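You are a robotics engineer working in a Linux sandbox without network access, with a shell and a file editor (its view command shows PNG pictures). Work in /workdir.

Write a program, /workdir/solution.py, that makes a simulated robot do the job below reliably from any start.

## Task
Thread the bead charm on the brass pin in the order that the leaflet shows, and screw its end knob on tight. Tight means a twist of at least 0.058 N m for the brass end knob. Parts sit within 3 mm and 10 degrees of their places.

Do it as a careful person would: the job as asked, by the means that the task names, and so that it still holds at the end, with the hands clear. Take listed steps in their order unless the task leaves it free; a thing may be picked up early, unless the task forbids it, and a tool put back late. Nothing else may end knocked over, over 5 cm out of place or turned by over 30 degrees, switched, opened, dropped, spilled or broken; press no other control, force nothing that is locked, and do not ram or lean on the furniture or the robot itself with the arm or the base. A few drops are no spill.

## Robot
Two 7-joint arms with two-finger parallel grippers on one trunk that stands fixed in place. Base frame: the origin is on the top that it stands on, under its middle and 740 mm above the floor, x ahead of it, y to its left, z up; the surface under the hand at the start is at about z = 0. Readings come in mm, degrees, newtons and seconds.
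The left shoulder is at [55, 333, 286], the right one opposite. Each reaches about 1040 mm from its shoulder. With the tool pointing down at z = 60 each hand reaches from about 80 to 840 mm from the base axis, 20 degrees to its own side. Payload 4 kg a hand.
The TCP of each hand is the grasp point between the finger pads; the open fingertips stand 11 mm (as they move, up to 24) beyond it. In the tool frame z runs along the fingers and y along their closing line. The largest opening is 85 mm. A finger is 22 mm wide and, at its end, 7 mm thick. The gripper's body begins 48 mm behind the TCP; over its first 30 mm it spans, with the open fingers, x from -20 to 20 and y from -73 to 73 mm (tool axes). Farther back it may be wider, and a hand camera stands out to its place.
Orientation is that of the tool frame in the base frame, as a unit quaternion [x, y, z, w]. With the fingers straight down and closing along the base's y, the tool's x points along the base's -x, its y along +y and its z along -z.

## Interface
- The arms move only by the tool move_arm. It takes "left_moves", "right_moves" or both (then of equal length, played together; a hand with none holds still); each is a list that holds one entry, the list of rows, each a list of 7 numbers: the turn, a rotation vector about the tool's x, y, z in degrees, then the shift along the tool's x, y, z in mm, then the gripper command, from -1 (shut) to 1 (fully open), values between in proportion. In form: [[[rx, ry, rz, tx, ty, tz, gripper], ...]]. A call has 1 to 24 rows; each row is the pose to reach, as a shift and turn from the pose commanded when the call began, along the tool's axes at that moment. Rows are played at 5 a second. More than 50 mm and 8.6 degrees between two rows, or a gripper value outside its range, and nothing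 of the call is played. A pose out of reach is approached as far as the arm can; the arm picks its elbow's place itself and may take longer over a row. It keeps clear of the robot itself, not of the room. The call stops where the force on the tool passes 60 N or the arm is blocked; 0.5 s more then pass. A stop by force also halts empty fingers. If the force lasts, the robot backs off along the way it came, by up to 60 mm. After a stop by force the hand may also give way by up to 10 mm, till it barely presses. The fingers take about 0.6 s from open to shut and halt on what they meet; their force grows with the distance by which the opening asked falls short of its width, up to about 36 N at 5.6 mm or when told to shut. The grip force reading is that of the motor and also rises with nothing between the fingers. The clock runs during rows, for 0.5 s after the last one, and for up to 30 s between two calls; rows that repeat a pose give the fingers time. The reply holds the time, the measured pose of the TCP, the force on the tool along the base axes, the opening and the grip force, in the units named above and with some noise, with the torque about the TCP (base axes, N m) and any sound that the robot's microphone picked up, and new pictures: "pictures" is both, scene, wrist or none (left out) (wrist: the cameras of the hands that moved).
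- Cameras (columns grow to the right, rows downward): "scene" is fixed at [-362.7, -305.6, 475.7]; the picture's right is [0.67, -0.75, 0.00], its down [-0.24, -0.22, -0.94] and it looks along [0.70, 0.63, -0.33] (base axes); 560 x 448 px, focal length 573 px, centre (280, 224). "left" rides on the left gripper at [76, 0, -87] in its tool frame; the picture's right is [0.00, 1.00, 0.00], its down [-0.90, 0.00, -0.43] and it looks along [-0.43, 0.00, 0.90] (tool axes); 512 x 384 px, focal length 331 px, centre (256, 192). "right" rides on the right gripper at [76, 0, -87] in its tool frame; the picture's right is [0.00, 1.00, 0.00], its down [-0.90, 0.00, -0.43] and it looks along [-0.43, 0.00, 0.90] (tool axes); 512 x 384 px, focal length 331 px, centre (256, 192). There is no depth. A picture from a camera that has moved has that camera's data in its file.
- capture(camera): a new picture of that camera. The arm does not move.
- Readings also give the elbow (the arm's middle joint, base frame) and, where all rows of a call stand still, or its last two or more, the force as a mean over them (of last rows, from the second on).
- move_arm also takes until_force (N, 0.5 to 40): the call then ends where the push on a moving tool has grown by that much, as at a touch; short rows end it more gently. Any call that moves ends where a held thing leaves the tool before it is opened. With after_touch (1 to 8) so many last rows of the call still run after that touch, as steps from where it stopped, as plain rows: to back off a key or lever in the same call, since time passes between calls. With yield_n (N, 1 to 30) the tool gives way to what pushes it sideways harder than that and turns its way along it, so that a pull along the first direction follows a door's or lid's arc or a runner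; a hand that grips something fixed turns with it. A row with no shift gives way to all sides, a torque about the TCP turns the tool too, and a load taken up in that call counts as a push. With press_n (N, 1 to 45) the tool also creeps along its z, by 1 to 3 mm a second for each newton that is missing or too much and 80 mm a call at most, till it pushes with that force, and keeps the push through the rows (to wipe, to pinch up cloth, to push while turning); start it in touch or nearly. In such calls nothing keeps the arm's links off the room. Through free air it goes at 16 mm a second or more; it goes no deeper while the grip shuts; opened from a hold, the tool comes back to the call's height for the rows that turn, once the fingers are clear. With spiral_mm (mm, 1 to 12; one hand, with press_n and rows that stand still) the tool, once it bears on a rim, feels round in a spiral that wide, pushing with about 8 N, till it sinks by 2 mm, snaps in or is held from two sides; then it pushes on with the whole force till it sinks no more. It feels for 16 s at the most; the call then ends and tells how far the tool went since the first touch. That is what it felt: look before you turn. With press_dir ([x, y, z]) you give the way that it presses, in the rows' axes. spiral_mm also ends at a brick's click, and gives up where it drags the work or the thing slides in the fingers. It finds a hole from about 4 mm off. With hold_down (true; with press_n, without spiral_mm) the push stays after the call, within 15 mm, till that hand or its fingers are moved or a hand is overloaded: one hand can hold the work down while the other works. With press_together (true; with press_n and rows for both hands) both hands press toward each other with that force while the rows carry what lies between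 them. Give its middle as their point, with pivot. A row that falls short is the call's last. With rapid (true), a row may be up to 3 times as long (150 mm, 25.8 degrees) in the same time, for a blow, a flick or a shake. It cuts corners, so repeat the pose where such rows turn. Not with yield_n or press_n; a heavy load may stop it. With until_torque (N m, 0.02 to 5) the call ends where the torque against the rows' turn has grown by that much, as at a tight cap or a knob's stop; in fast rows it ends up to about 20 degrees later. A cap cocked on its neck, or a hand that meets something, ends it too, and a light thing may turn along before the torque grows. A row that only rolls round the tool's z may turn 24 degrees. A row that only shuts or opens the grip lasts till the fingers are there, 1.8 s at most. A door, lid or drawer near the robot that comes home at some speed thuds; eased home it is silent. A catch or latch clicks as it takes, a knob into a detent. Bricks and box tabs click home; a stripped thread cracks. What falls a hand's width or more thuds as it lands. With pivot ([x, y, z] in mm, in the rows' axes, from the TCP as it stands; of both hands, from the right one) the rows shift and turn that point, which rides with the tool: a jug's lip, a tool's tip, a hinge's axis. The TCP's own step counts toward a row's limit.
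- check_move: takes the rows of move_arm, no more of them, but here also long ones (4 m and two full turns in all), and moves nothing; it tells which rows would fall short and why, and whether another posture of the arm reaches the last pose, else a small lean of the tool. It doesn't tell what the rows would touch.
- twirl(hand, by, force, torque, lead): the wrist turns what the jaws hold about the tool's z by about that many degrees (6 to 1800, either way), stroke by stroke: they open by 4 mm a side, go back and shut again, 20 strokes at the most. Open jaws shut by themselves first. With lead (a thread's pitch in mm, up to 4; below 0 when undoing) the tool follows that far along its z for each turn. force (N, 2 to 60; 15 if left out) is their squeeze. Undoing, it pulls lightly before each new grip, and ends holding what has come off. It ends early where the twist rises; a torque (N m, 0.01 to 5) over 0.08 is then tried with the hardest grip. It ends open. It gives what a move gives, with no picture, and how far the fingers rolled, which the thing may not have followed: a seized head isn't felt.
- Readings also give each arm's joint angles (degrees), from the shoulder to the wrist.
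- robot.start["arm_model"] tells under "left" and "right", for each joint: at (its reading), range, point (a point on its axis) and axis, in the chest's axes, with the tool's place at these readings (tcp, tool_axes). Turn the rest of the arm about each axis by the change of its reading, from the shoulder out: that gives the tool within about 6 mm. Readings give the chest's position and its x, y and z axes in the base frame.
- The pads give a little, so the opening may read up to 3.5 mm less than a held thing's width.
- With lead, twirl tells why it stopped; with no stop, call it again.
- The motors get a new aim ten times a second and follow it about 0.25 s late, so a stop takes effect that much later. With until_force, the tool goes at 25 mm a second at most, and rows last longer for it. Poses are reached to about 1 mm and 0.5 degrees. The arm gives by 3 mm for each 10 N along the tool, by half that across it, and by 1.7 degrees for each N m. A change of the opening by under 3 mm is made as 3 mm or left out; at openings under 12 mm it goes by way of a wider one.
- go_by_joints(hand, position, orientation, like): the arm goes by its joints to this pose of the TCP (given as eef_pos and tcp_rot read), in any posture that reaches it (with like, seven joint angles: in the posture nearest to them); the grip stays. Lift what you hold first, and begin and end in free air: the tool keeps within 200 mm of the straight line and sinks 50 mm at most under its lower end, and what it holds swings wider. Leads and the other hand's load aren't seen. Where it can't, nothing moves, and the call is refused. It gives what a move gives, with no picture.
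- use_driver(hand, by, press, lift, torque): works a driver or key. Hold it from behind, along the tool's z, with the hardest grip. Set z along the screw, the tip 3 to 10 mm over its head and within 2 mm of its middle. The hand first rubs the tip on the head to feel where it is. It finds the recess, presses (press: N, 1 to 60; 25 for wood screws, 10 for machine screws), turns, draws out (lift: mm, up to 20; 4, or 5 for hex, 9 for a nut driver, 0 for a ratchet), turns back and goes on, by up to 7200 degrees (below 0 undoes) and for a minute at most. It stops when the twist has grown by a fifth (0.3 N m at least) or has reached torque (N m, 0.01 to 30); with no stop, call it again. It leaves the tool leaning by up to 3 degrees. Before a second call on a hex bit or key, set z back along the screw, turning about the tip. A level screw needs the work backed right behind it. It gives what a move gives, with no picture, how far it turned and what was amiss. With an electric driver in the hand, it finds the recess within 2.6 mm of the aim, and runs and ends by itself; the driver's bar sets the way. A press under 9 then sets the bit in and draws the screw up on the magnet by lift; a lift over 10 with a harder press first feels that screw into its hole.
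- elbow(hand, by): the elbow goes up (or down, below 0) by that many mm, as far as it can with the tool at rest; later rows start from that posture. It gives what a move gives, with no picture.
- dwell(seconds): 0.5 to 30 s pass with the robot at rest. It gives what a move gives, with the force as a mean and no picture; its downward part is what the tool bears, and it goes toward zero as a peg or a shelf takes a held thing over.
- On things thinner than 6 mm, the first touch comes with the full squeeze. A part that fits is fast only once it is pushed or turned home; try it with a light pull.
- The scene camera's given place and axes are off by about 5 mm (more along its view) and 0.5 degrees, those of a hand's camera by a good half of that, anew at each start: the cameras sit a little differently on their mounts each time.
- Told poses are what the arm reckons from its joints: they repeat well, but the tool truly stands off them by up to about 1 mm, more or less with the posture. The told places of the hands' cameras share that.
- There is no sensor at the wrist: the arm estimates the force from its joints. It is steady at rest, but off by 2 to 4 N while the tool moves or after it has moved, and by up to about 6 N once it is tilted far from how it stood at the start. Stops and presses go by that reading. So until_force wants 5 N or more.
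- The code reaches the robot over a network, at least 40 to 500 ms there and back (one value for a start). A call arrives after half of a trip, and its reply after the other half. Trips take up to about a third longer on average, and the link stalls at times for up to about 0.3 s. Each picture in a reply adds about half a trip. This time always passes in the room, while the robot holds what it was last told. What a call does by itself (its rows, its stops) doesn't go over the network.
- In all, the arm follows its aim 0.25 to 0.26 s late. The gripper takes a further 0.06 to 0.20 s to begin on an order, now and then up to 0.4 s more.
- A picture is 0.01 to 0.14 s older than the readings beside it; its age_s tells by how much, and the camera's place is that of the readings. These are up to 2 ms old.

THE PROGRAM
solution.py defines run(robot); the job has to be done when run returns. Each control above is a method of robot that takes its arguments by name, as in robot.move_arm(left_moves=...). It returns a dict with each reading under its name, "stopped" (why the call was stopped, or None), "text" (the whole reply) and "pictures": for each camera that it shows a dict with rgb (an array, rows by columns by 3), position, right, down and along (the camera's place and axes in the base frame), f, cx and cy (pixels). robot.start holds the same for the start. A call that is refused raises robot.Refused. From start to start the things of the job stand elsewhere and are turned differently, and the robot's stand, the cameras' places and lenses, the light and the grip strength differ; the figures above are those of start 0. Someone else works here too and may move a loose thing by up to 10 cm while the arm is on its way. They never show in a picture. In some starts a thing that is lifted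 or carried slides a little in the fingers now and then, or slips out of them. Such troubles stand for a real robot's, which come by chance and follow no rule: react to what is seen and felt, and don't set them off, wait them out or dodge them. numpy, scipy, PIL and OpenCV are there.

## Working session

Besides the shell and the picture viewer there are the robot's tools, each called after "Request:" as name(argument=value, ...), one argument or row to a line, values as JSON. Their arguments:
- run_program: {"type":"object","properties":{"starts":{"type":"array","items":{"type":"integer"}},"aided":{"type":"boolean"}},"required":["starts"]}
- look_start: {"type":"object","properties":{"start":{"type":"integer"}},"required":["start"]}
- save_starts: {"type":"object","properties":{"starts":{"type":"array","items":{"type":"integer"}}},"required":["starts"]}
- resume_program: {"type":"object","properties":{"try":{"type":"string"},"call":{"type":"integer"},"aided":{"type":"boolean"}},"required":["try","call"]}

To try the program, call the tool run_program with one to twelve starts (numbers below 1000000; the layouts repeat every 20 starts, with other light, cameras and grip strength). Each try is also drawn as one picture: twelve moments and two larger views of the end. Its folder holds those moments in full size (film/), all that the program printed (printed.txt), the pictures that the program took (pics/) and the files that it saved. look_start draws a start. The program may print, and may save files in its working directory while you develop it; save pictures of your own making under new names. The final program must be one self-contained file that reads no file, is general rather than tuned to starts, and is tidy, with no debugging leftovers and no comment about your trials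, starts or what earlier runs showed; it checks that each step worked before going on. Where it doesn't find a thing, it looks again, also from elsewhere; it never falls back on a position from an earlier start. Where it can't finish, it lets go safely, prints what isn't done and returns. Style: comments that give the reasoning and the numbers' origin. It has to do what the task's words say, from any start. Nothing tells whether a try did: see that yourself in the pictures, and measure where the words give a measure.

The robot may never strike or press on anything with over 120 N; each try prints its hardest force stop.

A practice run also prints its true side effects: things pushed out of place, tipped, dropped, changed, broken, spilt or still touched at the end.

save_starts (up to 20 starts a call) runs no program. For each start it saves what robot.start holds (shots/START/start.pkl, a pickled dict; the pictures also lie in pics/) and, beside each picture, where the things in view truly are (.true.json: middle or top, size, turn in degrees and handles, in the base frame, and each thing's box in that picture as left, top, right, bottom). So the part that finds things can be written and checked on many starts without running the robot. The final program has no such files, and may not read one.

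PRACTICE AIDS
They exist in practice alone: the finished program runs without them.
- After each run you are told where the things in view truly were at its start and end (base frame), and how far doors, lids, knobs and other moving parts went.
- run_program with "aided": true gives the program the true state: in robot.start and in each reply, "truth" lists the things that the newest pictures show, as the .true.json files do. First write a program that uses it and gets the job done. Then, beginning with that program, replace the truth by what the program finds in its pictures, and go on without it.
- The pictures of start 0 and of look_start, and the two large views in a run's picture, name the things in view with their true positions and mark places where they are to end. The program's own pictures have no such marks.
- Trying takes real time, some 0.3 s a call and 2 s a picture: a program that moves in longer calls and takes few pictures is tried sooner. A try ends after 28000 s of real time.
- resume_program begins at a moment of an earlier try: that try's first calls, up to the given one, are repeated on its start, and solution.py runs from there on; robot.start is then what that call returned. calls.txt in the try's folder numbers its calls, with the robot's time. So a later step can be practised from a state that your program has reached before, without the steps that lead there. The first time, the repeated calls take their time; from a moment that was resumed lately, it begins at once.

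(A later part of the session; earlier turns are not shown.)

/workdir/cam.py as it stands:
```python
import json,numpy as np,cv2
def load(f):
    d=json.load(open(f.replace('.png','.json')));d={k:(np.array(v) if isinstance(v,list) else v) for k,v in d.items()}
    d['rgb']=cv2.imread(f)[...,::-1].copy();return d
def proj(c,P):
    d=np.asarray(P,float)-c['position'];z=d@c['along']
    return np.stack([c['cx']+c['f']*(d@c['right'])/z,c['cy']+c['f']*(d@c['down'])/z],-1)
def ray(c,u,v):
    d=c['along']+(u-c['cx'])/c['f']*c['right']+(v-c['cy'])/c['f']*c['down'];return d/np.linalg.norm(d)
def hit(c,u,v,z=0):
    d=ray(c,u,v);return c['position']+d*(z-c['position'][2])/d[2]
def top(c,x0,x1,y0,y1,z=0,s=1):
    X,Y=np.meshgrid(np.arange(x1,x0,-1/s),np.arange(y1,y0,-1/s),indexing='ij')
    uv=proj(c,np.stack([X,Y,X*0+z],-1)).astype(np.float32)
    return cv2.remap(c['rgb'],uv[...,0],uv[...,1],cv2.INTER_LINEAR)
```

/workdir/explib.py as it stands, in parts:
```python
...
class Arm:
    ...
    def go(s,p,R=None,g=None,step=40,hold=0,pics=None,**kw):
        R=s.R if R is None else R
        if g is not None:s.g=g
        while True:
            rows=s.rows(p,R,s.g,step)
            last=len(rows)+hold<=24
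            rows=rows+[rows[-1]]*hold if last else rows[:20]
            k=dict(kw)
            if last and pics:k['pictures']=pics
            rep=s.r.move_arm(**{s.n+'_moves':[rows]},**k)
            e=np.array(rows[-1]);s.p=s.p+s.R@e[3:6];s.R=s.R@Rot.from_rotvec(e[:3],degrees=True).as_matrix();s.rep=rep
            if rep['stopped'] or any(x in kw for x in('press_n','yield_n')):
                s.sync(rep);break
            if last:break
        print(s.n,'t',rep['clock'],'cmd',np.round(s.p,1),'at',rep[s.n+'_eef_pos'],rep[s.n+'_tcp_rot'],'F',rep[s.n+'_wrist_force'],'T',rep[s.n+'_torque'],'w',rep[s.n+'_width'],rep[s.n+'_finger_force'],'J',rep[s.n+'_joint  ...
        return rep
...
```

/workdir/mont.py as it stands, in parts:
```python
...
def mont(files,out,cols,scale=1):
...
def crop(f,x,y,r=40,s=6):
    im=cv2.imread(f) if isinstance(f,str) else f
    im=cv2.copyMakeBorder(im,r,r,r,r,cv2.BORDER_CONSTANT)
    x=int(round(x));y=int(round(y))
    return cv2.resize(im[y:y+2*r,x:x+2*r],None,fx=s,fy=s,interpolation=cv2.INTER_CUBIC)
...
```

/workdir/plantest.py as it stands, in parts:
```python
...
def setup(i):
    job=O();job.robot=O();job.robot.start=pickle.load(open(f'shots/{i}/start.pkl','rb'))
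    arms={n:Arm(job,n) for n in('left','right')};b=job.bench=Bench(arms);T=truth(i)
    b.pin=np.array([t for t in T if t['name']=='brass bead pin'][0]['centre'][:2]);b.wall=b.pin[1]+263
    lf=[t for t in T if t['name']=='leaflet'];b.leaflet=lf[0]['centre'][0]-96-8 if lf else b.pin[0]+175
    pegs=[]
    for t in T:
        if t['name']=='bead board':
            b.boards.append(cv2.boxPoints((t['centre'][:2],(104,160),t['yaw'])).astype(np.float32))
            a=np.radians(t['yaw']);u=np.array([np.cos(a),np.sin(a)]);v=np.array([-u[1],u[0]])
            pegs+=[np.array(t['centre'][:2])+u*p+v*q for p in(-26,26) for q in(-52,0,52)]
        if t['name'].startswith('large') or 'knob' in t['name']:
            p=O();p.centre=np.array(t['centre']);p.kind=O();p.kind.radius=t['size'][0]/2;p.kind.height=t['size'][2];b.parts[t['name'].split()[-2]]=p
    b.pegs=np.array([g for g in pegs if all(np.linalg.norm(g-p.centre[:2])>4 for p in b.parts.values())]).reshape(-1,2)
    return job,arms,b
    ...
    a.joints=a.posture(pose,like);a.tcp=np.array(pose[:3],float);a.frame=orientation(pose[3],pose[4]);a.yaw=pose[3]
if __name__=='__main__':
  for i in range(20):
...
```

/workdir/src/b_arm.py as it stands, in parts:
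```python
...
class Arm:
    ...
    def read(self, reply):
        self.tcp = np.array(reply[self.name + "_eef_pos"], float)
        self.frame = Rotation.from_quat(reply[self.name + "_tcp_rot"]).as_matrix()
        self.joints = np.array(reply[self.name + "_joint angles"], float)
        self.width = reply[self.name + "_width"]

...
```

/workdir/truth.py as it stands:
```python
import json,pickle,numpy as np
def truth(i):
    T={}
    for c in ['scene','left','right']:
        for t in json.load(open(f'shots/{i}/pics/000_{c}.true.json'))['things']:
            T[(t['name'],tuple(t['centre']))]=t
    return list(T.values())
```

View /workdir/v/a.png

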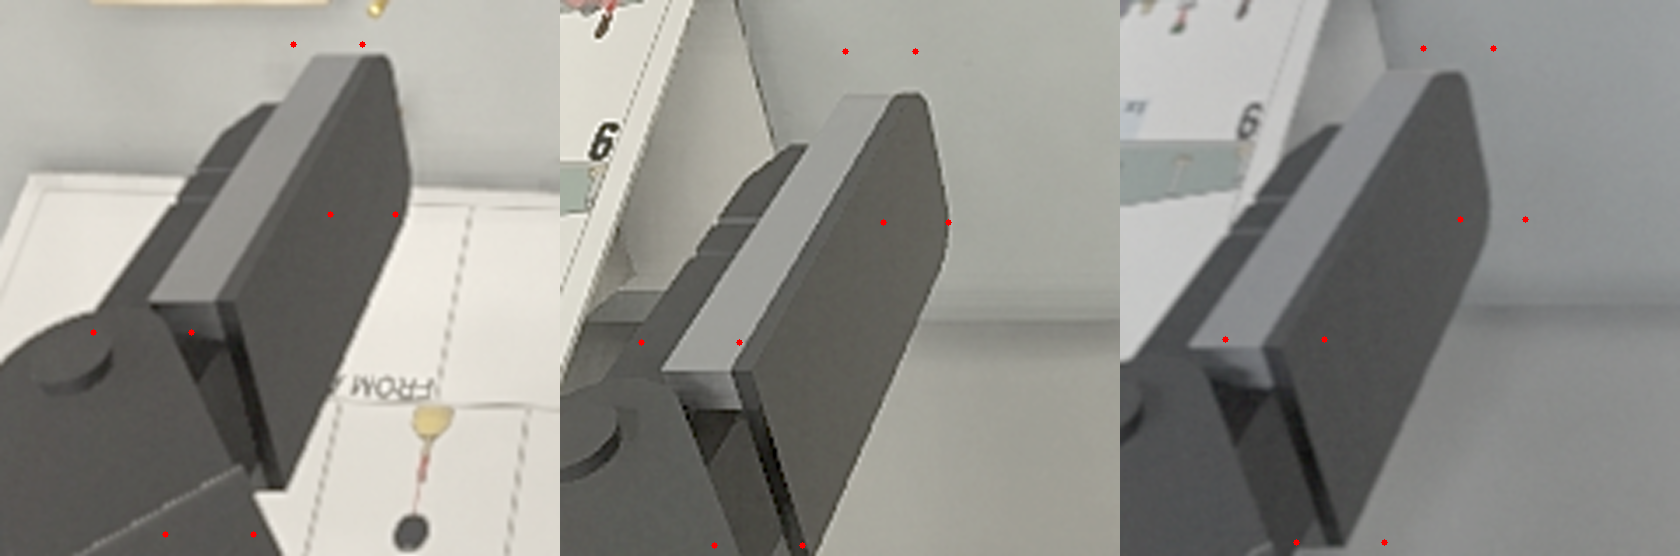

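```bash
cd /workdir; cat > calib1.py <<'E'
import pickle,numpy as np,cv2
from scipy.spatial.transform import Rotation as Rot
from scipy.optimize import minimize,least_squares
from truth import truth
np.set_printoptions(precision=2,suppress=True,linewidth=200)
def sample(img,uv):
    sh=uv.shape[:-1];f=uv.reshape(-1,2).astype(np.float32);n=len(f);f=np.pad(f,((0,-n%1024),(0,0))).reshape(-1,1024,2)
    o=cv2.remap(img,f,None,cv2.INTER_LINEAR,borderMode=cv2.BORDER_REPLICATE);return o.reshape(-1,*img.shape[2:])[:n].reshape(*sh,*img.shape[2:])
# edges: start,end (x, y beyond the pad face, z), direction to the brighter side
def edges(e):
    return [((-11+e[0],0,5),(-11+e[0],0,-18),(0,-1,0)),((-5,0,11+e[1]),(6,0,11+e[1]),(0,-1,0)),((11,1.3+e[2],5),(11,1.3+e[2],-23),(0,1,0)),
      ((11,2.5,-26.5+e[3]),(11,6.3,-26.5+e[3]),(0,0,1)),((11,7.5+e[4],2),(11,7.5+e[4],-23),(0,-1,0))]
def model(g,e):
    P=[];Q=[];D=[]
    for a,b,n in edges(e):
        for s in(-1,1):
            p=np.linspace(a,b,10)+[0,g,0];P.append(p*[1,s,1]);Q.append(np.tile(np.array(n)*[1,s,1],(10,1)));D.append(np.tile((np.array(b)-a)*[1,s,1],(10,1)))
    return map(np.concatenate,(P,Q,D))
class C:
    def __init__(s,st,h):
        c=s.c=st['pictures'][h];s.R=Rot.from_quat(st[h+'_tcp_rot']).as_matrix();s.p=np.array(st[h+'_eef_pos']);s.g=42.6
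        s.pos=s.R.T@(c['position']-s.p);s.A=s.R.T@np.c_[c['right'],c['down'],c['along']]
        s.img=cv2.GaussianBlur(np.log(c['rgb'].astype(np.float32).mean(2)+20),(0,0),.8)
    def pr(s,P,d):
        q=(P-s.pos-d[...,None,:3])@s.A;return q[...,:2]/q[...,2:]*330.7+[255.5,191.5]
    def score(s,d,e,w=1):
        P,Q,D=model(s.g,e);z=np.zeros(3);u=s.pr(P,z);t=s.pr(P+D*.01,z)-u;n=t[:,::-1]*[1,-1];n/=np.linalg.norm(n,axis=1)[:,None];n*=np.sign(((s.pr(P+Q*.1,z)-u)*n).sum(1))[:,None]
        u=s.pr(P,d);return np.tanh((sample(s.img,u+n*w)-sample(s.img,u-n*w))/.6).mean(-1)
    def fit(s,e,d=None):
        steps=[(1,9,2),(.4,3,1),(.15,3,1),(.05,3,1)] if d is None else [(.15,3,1),(.05,3,1)]
        d=np.zeros(3) if d is None else d
        for st,n,w in steps:
            G=d+st*np.stack(np.meshgrid(*[np.arange(-n,n+1)]*3),-1).reshape(-1,3);sc=s.score(G,e,w);d=G[sc.argmax()]
        return d,sc.max()
if __name__=='__main__':
    S=[pickle.load(open(f'shots/{i}/start.pkl','rb')) for i in range(20)]
    cs=[C(s,h) for s in S for h in('left','right')];e=np.zeros(5)
    for it in range(6):
        ds=[c.fit(e,None if it<2 else ds[k][0]) for k,c in enumerate(cs)]
        for k in range(5):
            v=np.arange(-1.5,1.5,.05);sc=[np.mean([c.score(d[0],e+np.eye(5)[k]*x) for c,d in zip(cs,ds)]) for x in v];e[k]+=v[np.argmax(sc)]
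        D=np.array([d[0] for d in ds]);print(e,D.mean(0),D.std(0),np.mean([d[1] for d in ds]),np.min([d[1] for d in ds]))
    pickle.dump((e,D),open('calib.pkl','wb'));print(np.c_[D,[d[1] for d in ds]][:12])
E
python3 calib1.py
python3 - <<'E'
from cam import *;from mont import *;from truth import *
import pickle
np.set_printoptions(precision=2,suppress=True,linewidth=200)
names=['turquoise','china','agate','walnut','jade','amber','obsidian','end','quartz','glass','amethyst']
tiles={n:[] for n in names};cols={n:[] for n in names};G=[]
for i in range(20):
  for h in('left','right'):
    c=load(f'shots/{i}/pics/000_{h}.png');im=c['rgb'].astype(float)
    px=im[:230].reshape(-1,3);ch=(px.max(1)-px.min(1))/px.max(1).clip(1);g=np.median(px[(ch<.2)&(px.mean(1)>70)],0);G.append(g)
    for t in json.load(open(f'shots/{i}/pics/000_{h}.true.json'))['things']:
        n=t['name'].split()[-2]
        if n in names and 'box' in t:
            b=t['box'];u,v=(b[0]+b[2])/2,(b[1]+b[3])/2;r=t['size'][0]/2*330/np.linalg.norm(c['position']-t['centre'])
            if min(b[2]-b[0],b[3]-b[1])<1.8*r:continue
            Y,X=np.ogrid[:384,:512];m=(X+.5-u)**2+(Y+.5-v)**2<(.8*r)**2
            cols[n].append(np.median(im[m],0)/g);tiles[n].append(crop(c['rgb'][...,::-1].copy(),u,v,16,2))
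for n in names:
    a=np.array(cols[n]);print(n,len(a),a.mean(0),a.min(0),a.max(0))
print(np.array(G).min(0),np.array(G).max(0))
mont(sum([(tiles[n]+[np.zeros((64,64,3),np.uint8)]*24)[:24] for n in names[:8]],[]),'v/a.png',24)
E
```

```text
[ 0.1  -0.05  0.1   0.   -0.95] [ 0.18 -0.11  0.14] [2.16 1.83 2.98] 0.54216117 0.4345811
[ 0.1  -0.05  0.1   0.   -0.9 ] [ 0.16 -0.13  0.16] [2.11 1.85 2.93] 0.65783167 0.52460194
[ 0.15 -0.1   0.1   0.   -0.9 ] [ 0.19 -0.13  0.13] [2.1  1.85 2.93] 0.6581289 0.52600855
[ 0.15 -0.1   0.15  0.   -0.9 ] [ 0.2  -0.13  0.11] [2.11 1.85 2.93] 0.6582996 0.5269918
[ 0.2  -0.15  0.15  0.   -0.85] [ 0.24 -0.13  0.09] [2.1  1.85 2.93] 0.6587521 0.5246432
[ 0.2  -0.15  0.15  0.   -0.85] [ 0.26 -0.13  0.06] [2.1  1.85 2.93] 0.6593033 0.52760005
[[ 2.65 -0.1  -5.7   0.66]
 [-1.1  -1.25  2.7   0.72]
 [-2.45 -3.05 -0.05  0.71]
 [ 3.35  0.2  -1.15  0.73]
 [ 0.   -2.9   0.75  0.67]
 [ 0.2   3.05 -0.2   0.56]
 [-3.1  -2.7   2.1   0.69]
 [ 0.3   1.4   0.95  0.62]
 [ 1.1   1.    3.55  0.73]
 [-2.4   0.3   4.8   0.68]
 [-1.    1.45 -5.95  0.69]
 [-3.9   2.45  0.3   0.62]]Traceback (most recent call last):
  File "<stdin>", line 11, in <module>
IndexError: list index out of range
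```

View /workdir/v/a.png

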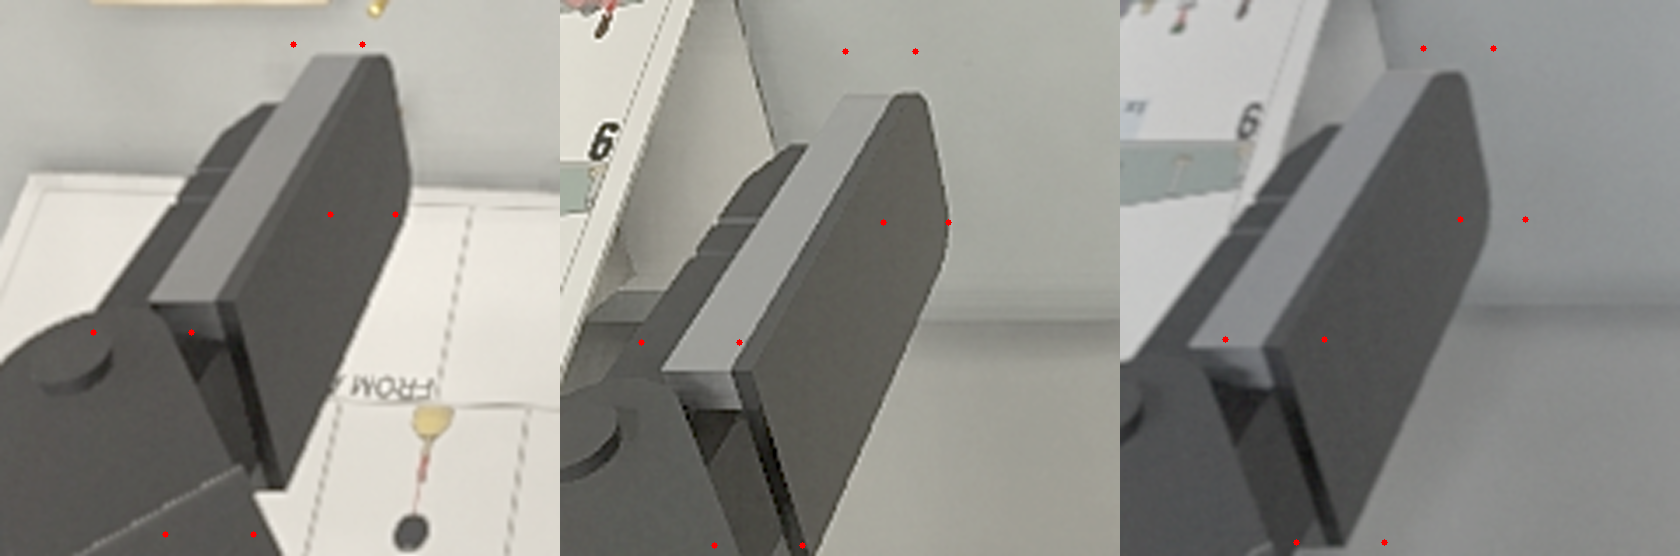

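```bash
cd /workdir && ls && cat src/a_head.py src/b_arm.py src/c_bench.py
```

```text
calib.pkl
calib1.py
cam.py
explib.py
mont.py
obstest.py
pics
plantest.py
runs
shots
simik.py
solution.py
src
start0
truth.py
v
"""Thread the bead charm on the brass pin and screw its end knob on.

Lengths are in mm and angles in degrees, in the base frame unless said otherwise.
"""
from collections import namedtuple

import cv2
import numpy as np
from scipy.spatial.transform import Rotation

UP = np.array([0.0, 0.0, 1.0])


class GiveUp(Exception):
    """The job cannot go on; the message says why."""


def unit(v):
    return v / np.linalg.norm(v, axis=-1, keepdims=True)


# ----------------------------------------------------------------------------- arms
# A hand's pose is (x, y, z, yaw, tilt), with the closing line always level. At yaw 0
# the camera is on the -x side; a positive tilt leans the hand over to the camera's side.

def orientation(yaw, tilt):
    """Tool axes (as columns) for one or many pairs of yaw and tilt."""
    a, t = np.radians(np.broadcast_arrays(yaw, tilt))
    side = np.stack([-np.cos(a), -np.sin(a), 0 * a], -1)
    y = np.stack([-np.sin(a), np.cos(a), 0 * a], -1)
    z = -np.sin(t)[..., None] * side - np.cos(t)[..., None] * UP
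    return np.stack([np.cross(y, z), y, z], -1)


def between(a, b, step=45.0, turn=8.0):
    """Poses on the straight way from a to b, spaced within a row's 50 mm and 8.6 degrees."""
    d = b - a
    n = max(np.linalg.norm(d[..., :3], axis=-1).max() / step,
            np.linalg.norm(d[..., 3:], axis=-1).max() / turn, 1.0)
    n = int(np.ceil(n))
    return [a + d * (k + 1) / n for k in range(n)]


class Arm:
    """One arm: its readings, its moves, and a model that foretells its posture."""

    def __init__(self, job, name):
        self.job, self.name = job, name
        model = job.robot.start["arm_model"][name]
        chest = np.array(job.robot.start["chest position"])
        self.at, self.limits = np.array(model["at"]), np.array(model["range"])
        self.points, self.axes = np.array(model["point"]) + chest, unit(np.array(model["axis"]))
        self.tool = np.array(model["tcp"]) + chest, np.array(model["tool_axes"]).T
        self.grip = 1.0
        self.yaw = 360.0 if name == "left" else 0.0
        self.read(job.robot.start)

    def read(self, reply):
        self.tcp = np.array(reply[self.name + "_eef_pos"], float)
        self.frame = Rotation.from_quat(reply[self.name + "_tcp_rot"]).as_matrix()
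        self.joints = np.array(reply[self.name + "_joint angles"], float)
        self.width = reply[self.name + "_width"]

    @property
    def pose(self):
        """The measured pose, its yaw counted on from the last one asked for."""
        x, y, z = self.frame.T
        yaw = self.yaw + (np.degrees(np.arctan2(-y[0], y[1])) - self.yaw + 180) % 360 - 180
        return np.array([*self.tcp, yaw, np.degrees(np.arctan2(-x[2], -z[2]))])

    def forward(self, joints):
        """TCP, tool axes, joint points and joint axes for many postures at once."""
        n = len(joints)
        turn, shift = np.tile(np.eye(3), (n, 1, 1)), np.zeros((n, 3))
        own = Rotation.from_rotvec((np.radians(joints - self.at)[..., None] * self.axes)
                                   .reshape(-1, 3)).as_matrix().reshape(n, 7, 3, 3)
        points, axes = np.empty((n, 7, 3)), np.empty((n, 7, 3))
        for k in range(7):
            points[:, k], axes[:, k] = turn @ self.points[k] + shift, turn @ self.axes[k]
            turn = turn @ own[:, k]
            shift = points[:, k] - turn @ self.points[k]
        return turn @ self.tool[0] + shift, turn @ self.tool[1], points, axes

    def solve(self, joints, poses, rounds=3):
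        """Postures for these poses by the least joint motion, which is how the arm picks its
        elbow's place away from its stops; also how far each falls short, in mm."""
        joints, goal = joints.copy(), orientation(poses[:, 3], poses[:, 4])
        for k in range(rounds + 1):
            tcp, frame, points, axes = self.forward(joints)
            miss = np.c_[(poses[:, :3] - tcp) / 300,
                         Rotation.from_matrix(goal @ frame.transpose(0, 2, 1)).as_rotvec()]
            if k == rounds:
                return joints, points, 300 * np.linalg.norm(miss, axis=1)
            jac = np.concatenate([np.cross(axes, tcp[:, None] - points) / 300, axes], 2)
            gram = jac.transpose(0, 2, 1) @ jac + 1e-3 * np.eye(6)
            step = np.degrees(jac @ np.linalg.solve(gram, miss[..., None]))[..., 0]
            joints += step / np.maximum(1, np.abs(step).max(1, keepdims=True) / 20)

    def can_follow(self, ways, start=None):
        """For ways[n, waypoint, 5]: whether the arm gets along each, within its joints' ranges
        and with its links clear of the room and of the other arm."""
        joints, pose = start or (self.joints, self.pose)
        joints, last = np.tile(joints, (len(ways), 1)), np.tile(pose, (len(ways), 1))
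        # The elbow joint may come close to its stop; near the others the arm swings its elbow.
        spare = np.array([20, 10, 20, 2.5, 20, 8, 25])
        good = np.ones(len(ways), bool)
        for k in range(ways.shape[1]):
            for poses in between(last, ways[:, k], 60, 15):
                joints, points, short = self.solve(joints, poses)
                good &= (short < 3) & (joints > self.limits[:, 0] + spare).all(1)
                good &= (joints < self.limits[:, 1] - spare).all(1)
                good &= self.job.bench.link_room(points, self.name) > 0
            last = ways[:, k]
        return good

    def move(self, *poses, opening=None, step=45.0, wait=0, **options):
        """Go through these poses on straight lines; the reply tells whether it was stopped."""
        if opening is not None:
            self.grip = float(np.clip(opening / 42.5 - 1, -1, 1))
        todo, last = [], self.pose
        for pose in poses:
            todo += between(last, np.array(pose, float), step)
            last = todo[-1]
        todo += [last] * wait
        while True:
            part, todo = np.array(todo[:20]), todo[20:]
            turns = Rotation.from_matrix(self.frame.T @ orientation(part[:, 3], part[:, 4]))
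            rows = np.c_[turns.as_rotvec(degrees=True), (part[:, :3] - self.tcp) @ self.frame,
                         np.full(len(part), self.grip)]
            self.yaw = part[-1, 3]
            reply = self.job.call("move_arm", **{self.name + "_moves": [rows.tolist()]}, **options)
            if reply["stopped"] or not todo:
                return reply

    def go(self, *poses, **options):
        """A move through free air, which has to arrive."""
        reply = self.move(*poses, **options)
        if reply["stopped"] or np.linalg.norm(self.tcp - np.array(poses[-1])[:3]) > 8:
            raise GiveUp(f"the {self.name} arm did not get through: {reply['stopped']}")
        return reply

    def posture(self, pose, like):
        """The posture nearest to like that has the hand at this pose."""
        return self.solve(np.array([like], float), np.array([pose], float), 40)[0][0]

    def swing(self, pose, like):
        """Go to a pose in free air by the joints, so as to get the arm into a chosen posture."""
        quaternion = Rotation.from_matrix(orientation(pose[3], pose[4])).as_quat()
        self.yaw = pose[3]
        reply = self.job.call("go_by_joints", hand=self.name, position=[float(v) for v in pose[:3]],
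                              orientation=quaternion.tolist(), like=self.posture(pose, like).tolist())
        if reply["stopped"]:
            raise GiveUp(f"the {self.name} arm did not get through: {reply['stopped']}")


# ----------------------------------------------------------------------------- what is in the way

PIN_TOP = 163.0         # the pin's tip over the bench
BOARD_TOP = 11.0        # a bead board; its pegs stand 5 mm higher
PLATE_TOP, BLOCK_TOP = 7.5, 25.0    # the pin holder's two steps
LEAFLET_RUN = 0.73      # the leaflet leans back by this much for each mm of height
FINGERTIP = 24.3        # how far the nearly shut fingertips stand beyond the TCP
TRAVEL = 225.0          # a TCP height at which fingers and load pass over the pin


def hand_boxes(opening):
    """The hand as boxes (low corner, high corner) in the tool frame, for y >= 0; the other
    half is its mirror image. From the data sheet and from photographs of the hand; all but
    the fingers are 4 to 6 mm larger than life, as a margin."""
    g = opening / 2
    return np.array([
        [[-11, g, -14], [11, g + 7.5, FINGERTIP]],      # pad
        [[-9, g, -14], [9, g + 13, 18]],                # the pad's carrier
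        [[-19, g - 2, -40], [19, g + 42, -9]],          # lower links
        [[-25, 0, -105], [25, 74, -36]],                # palm and upper links
        [[-44, 0, -190], [44, 44, -95]],                # body
        [[-63, 0, -125], [-30, 20, -78]],               # connector
        [[40, 0, -128], [104, 21, -78]],                # camera
        [[30, 0, -176], [86, 54, -128]],                # the wrist's own sensor housing
        [[-52, 0, -310], [52, 52, -190]],               # wrist
    ], float)


def slab(centre, half_x, half_y, top):
    x, y = np.meshgrid(np.linspace(-half_x, half_x, 13), np.linspace(-half_y, half_y, 21))
    return np.c_[x.ravel() + centre[0], y.ravel() + centre[1], np.full(x.size, top), np.zeros(x.size)]


class Bench:
    """The room round the job: the wall on the left, the leaflet ahead, and what stands between."""

    def __init__(self, arms):
        self.arms = arms
        self.pin = None                     # x, y
        self.wall = self.leaflet = None     # the wall's y; the x of the leaflet's foot
        self.boards, self.pegs = [], np.zeros((0, 2))   # outlines; x, y
        self.parts = {}                     # loose parts by name
        self.stack = 29.0                   # top of what is on the pin: at first its collar

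    def support(self, xy):
        """Height of the surface on which a part at this place stands."""
        dx, dy = np.abs(xy[:2] - self.pin)
        if dx < 24 and dy < 48:
            return BLOCK_TOP if dy < 33 else PLATE_TOP
        inside = [cv2.pointPolygonTest(b, (float(xy[0]), float(xy[1])), False) > 0 for b in self.boards]
        return BOARD_TOP if any(inside) else 0.0

    def obstacles(self, near, skip=None):
        """Balls (x, y, z, radius) that stand for the things round a place."""
        z = np.arange(BLOCK_TOP, PIN_TOP + 1, 4.0)
        balls = [np.c_[np.tile(self.pin, (len(z), 1)), z, np.where(z < self.stack, 13.0, 4.0)],
                 slab(self.pin, 24, 48.5, PLATE_TOP), slab(self.pin, 24, 33.5, BLOCK_TOP),
                 [[self.pin[0], self.pin[1] + dy, PLATE_TOP - 1, 4.0] for dy in (-41, 41)],
                 np.c_[self.pegs, np.tile([BOARD_TOP + 3.5, 2.0], (len(self.pegs), 1))],
                 [[*p.centre, p.kind.radius + 1] for p in self.parts.values() if p is not skip]]
        for outline in self.boards:
            ring = outline.reshape(-1, 2)
            for a, b in zip(ring, np.roll(ring, 1, 0)):
                edge = np.linspace(a, b, int(np.linalg.norm(b - a) / 3) + 2)
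                balls.append(np.c_[edge, np.tile([BOARD_TOP - 0.5, 0.0], (len(edge), 1))])
        balls = np.concatenate([np.reshape(b, (-1, 4)) for b in balls])
        # Only the fingers come down to low things; tall ones count within the camera's sweep.
        balls = balls[np.linalg.norm(balls[:, :2] - near[:2], axis=1) < np.where(balls[:, 2] > 20, 200, 70)]
        # The robot's own feet: the two arms' columns, and the trunk with its plate.
        feet = [[*arm.points[0, :2], z, 58.0] for arm in self.arms.values() for z in range(0, 330, 30)]
        return np.r_[balls, feet, [[x, 0, z, 55.0] for x in (0, 45) for z in (30, 80)]]

    def hand_room(self, poses, opening, skip=None):
        """The least gap between the hand and anything else, for many poses round one place."""
        boxes, frames = hand_boxes(opening), orientation(poses[:, 3], poses[:, 4])
        balls = self.obstacles(poses[:, :3].mean(0), skip).astype(np.float32)
        local = ((balls[None, :, :3] - poses[:, None, :3]) @ frames).astype(np.float32)
        local[..., 1] = np.abs(local[..., 1])
        room = np.full(len(poses), np.inf)
        for k, (low, high) in enumerate(boxes.astype(np.float32)):
            out = np.maximum(low - local, local - high)
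            gap = np.linalg.norm(np.maximum(out, 0), axis=2) + np.minimum(out.max(2), 0)
            room = np.minimum(room, (gap - balls[:, 3]).min(1))
            corners = np.array([[x, y, z] for x in (low[0], high[0]) for y in (-high[1], high[1])
                                for z in (low[2], high[2])])
            x, y, z = (frames @ corners.T + poses[:, :3, None]).transpose(1, 0, 2)
            gap = np.minimum(self.wall - y, 0.8 * (self.leaflet + LEAFLET_RUN * z - x))
            room = np.minimum(room, (np.minimum(gap, z - BOARD_TOP) if k > 1 else gap).min(1))
        return room

    def link_room(self, points, name):
        """The least gap of an arm's links, as balls of 60 mm, to the wall and the other arm."""
        def chain(p):
            t = np.linspace(0, 1, 5)[:, None]
            return np.concatenate([p[:, a, None] * (1 - t) + p[:, b, None] * t
                                   for a, b in ((2, 3), (3, 5), (5, 6))], 1)
        other = self.arms["right" if name == "left" else "left"]
        tcp, frame, joints, _ = other.forward(other.joints[None])
        hand = tcp + np.array([[0, 0, -20], [0, 0, -80], [50, 0, -110]]) @ frame[0].T
        own, theirs = chain(points), np.r_[chain(joints)[0], joints[0, :2], hand]
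        apart = np.linalg.norm(own[:, :, None] - theirs, axis=3).min((1, 2)) - 125
        return np.minimum(apart, self.wall - own[..., 1].max(1) - 70)
```

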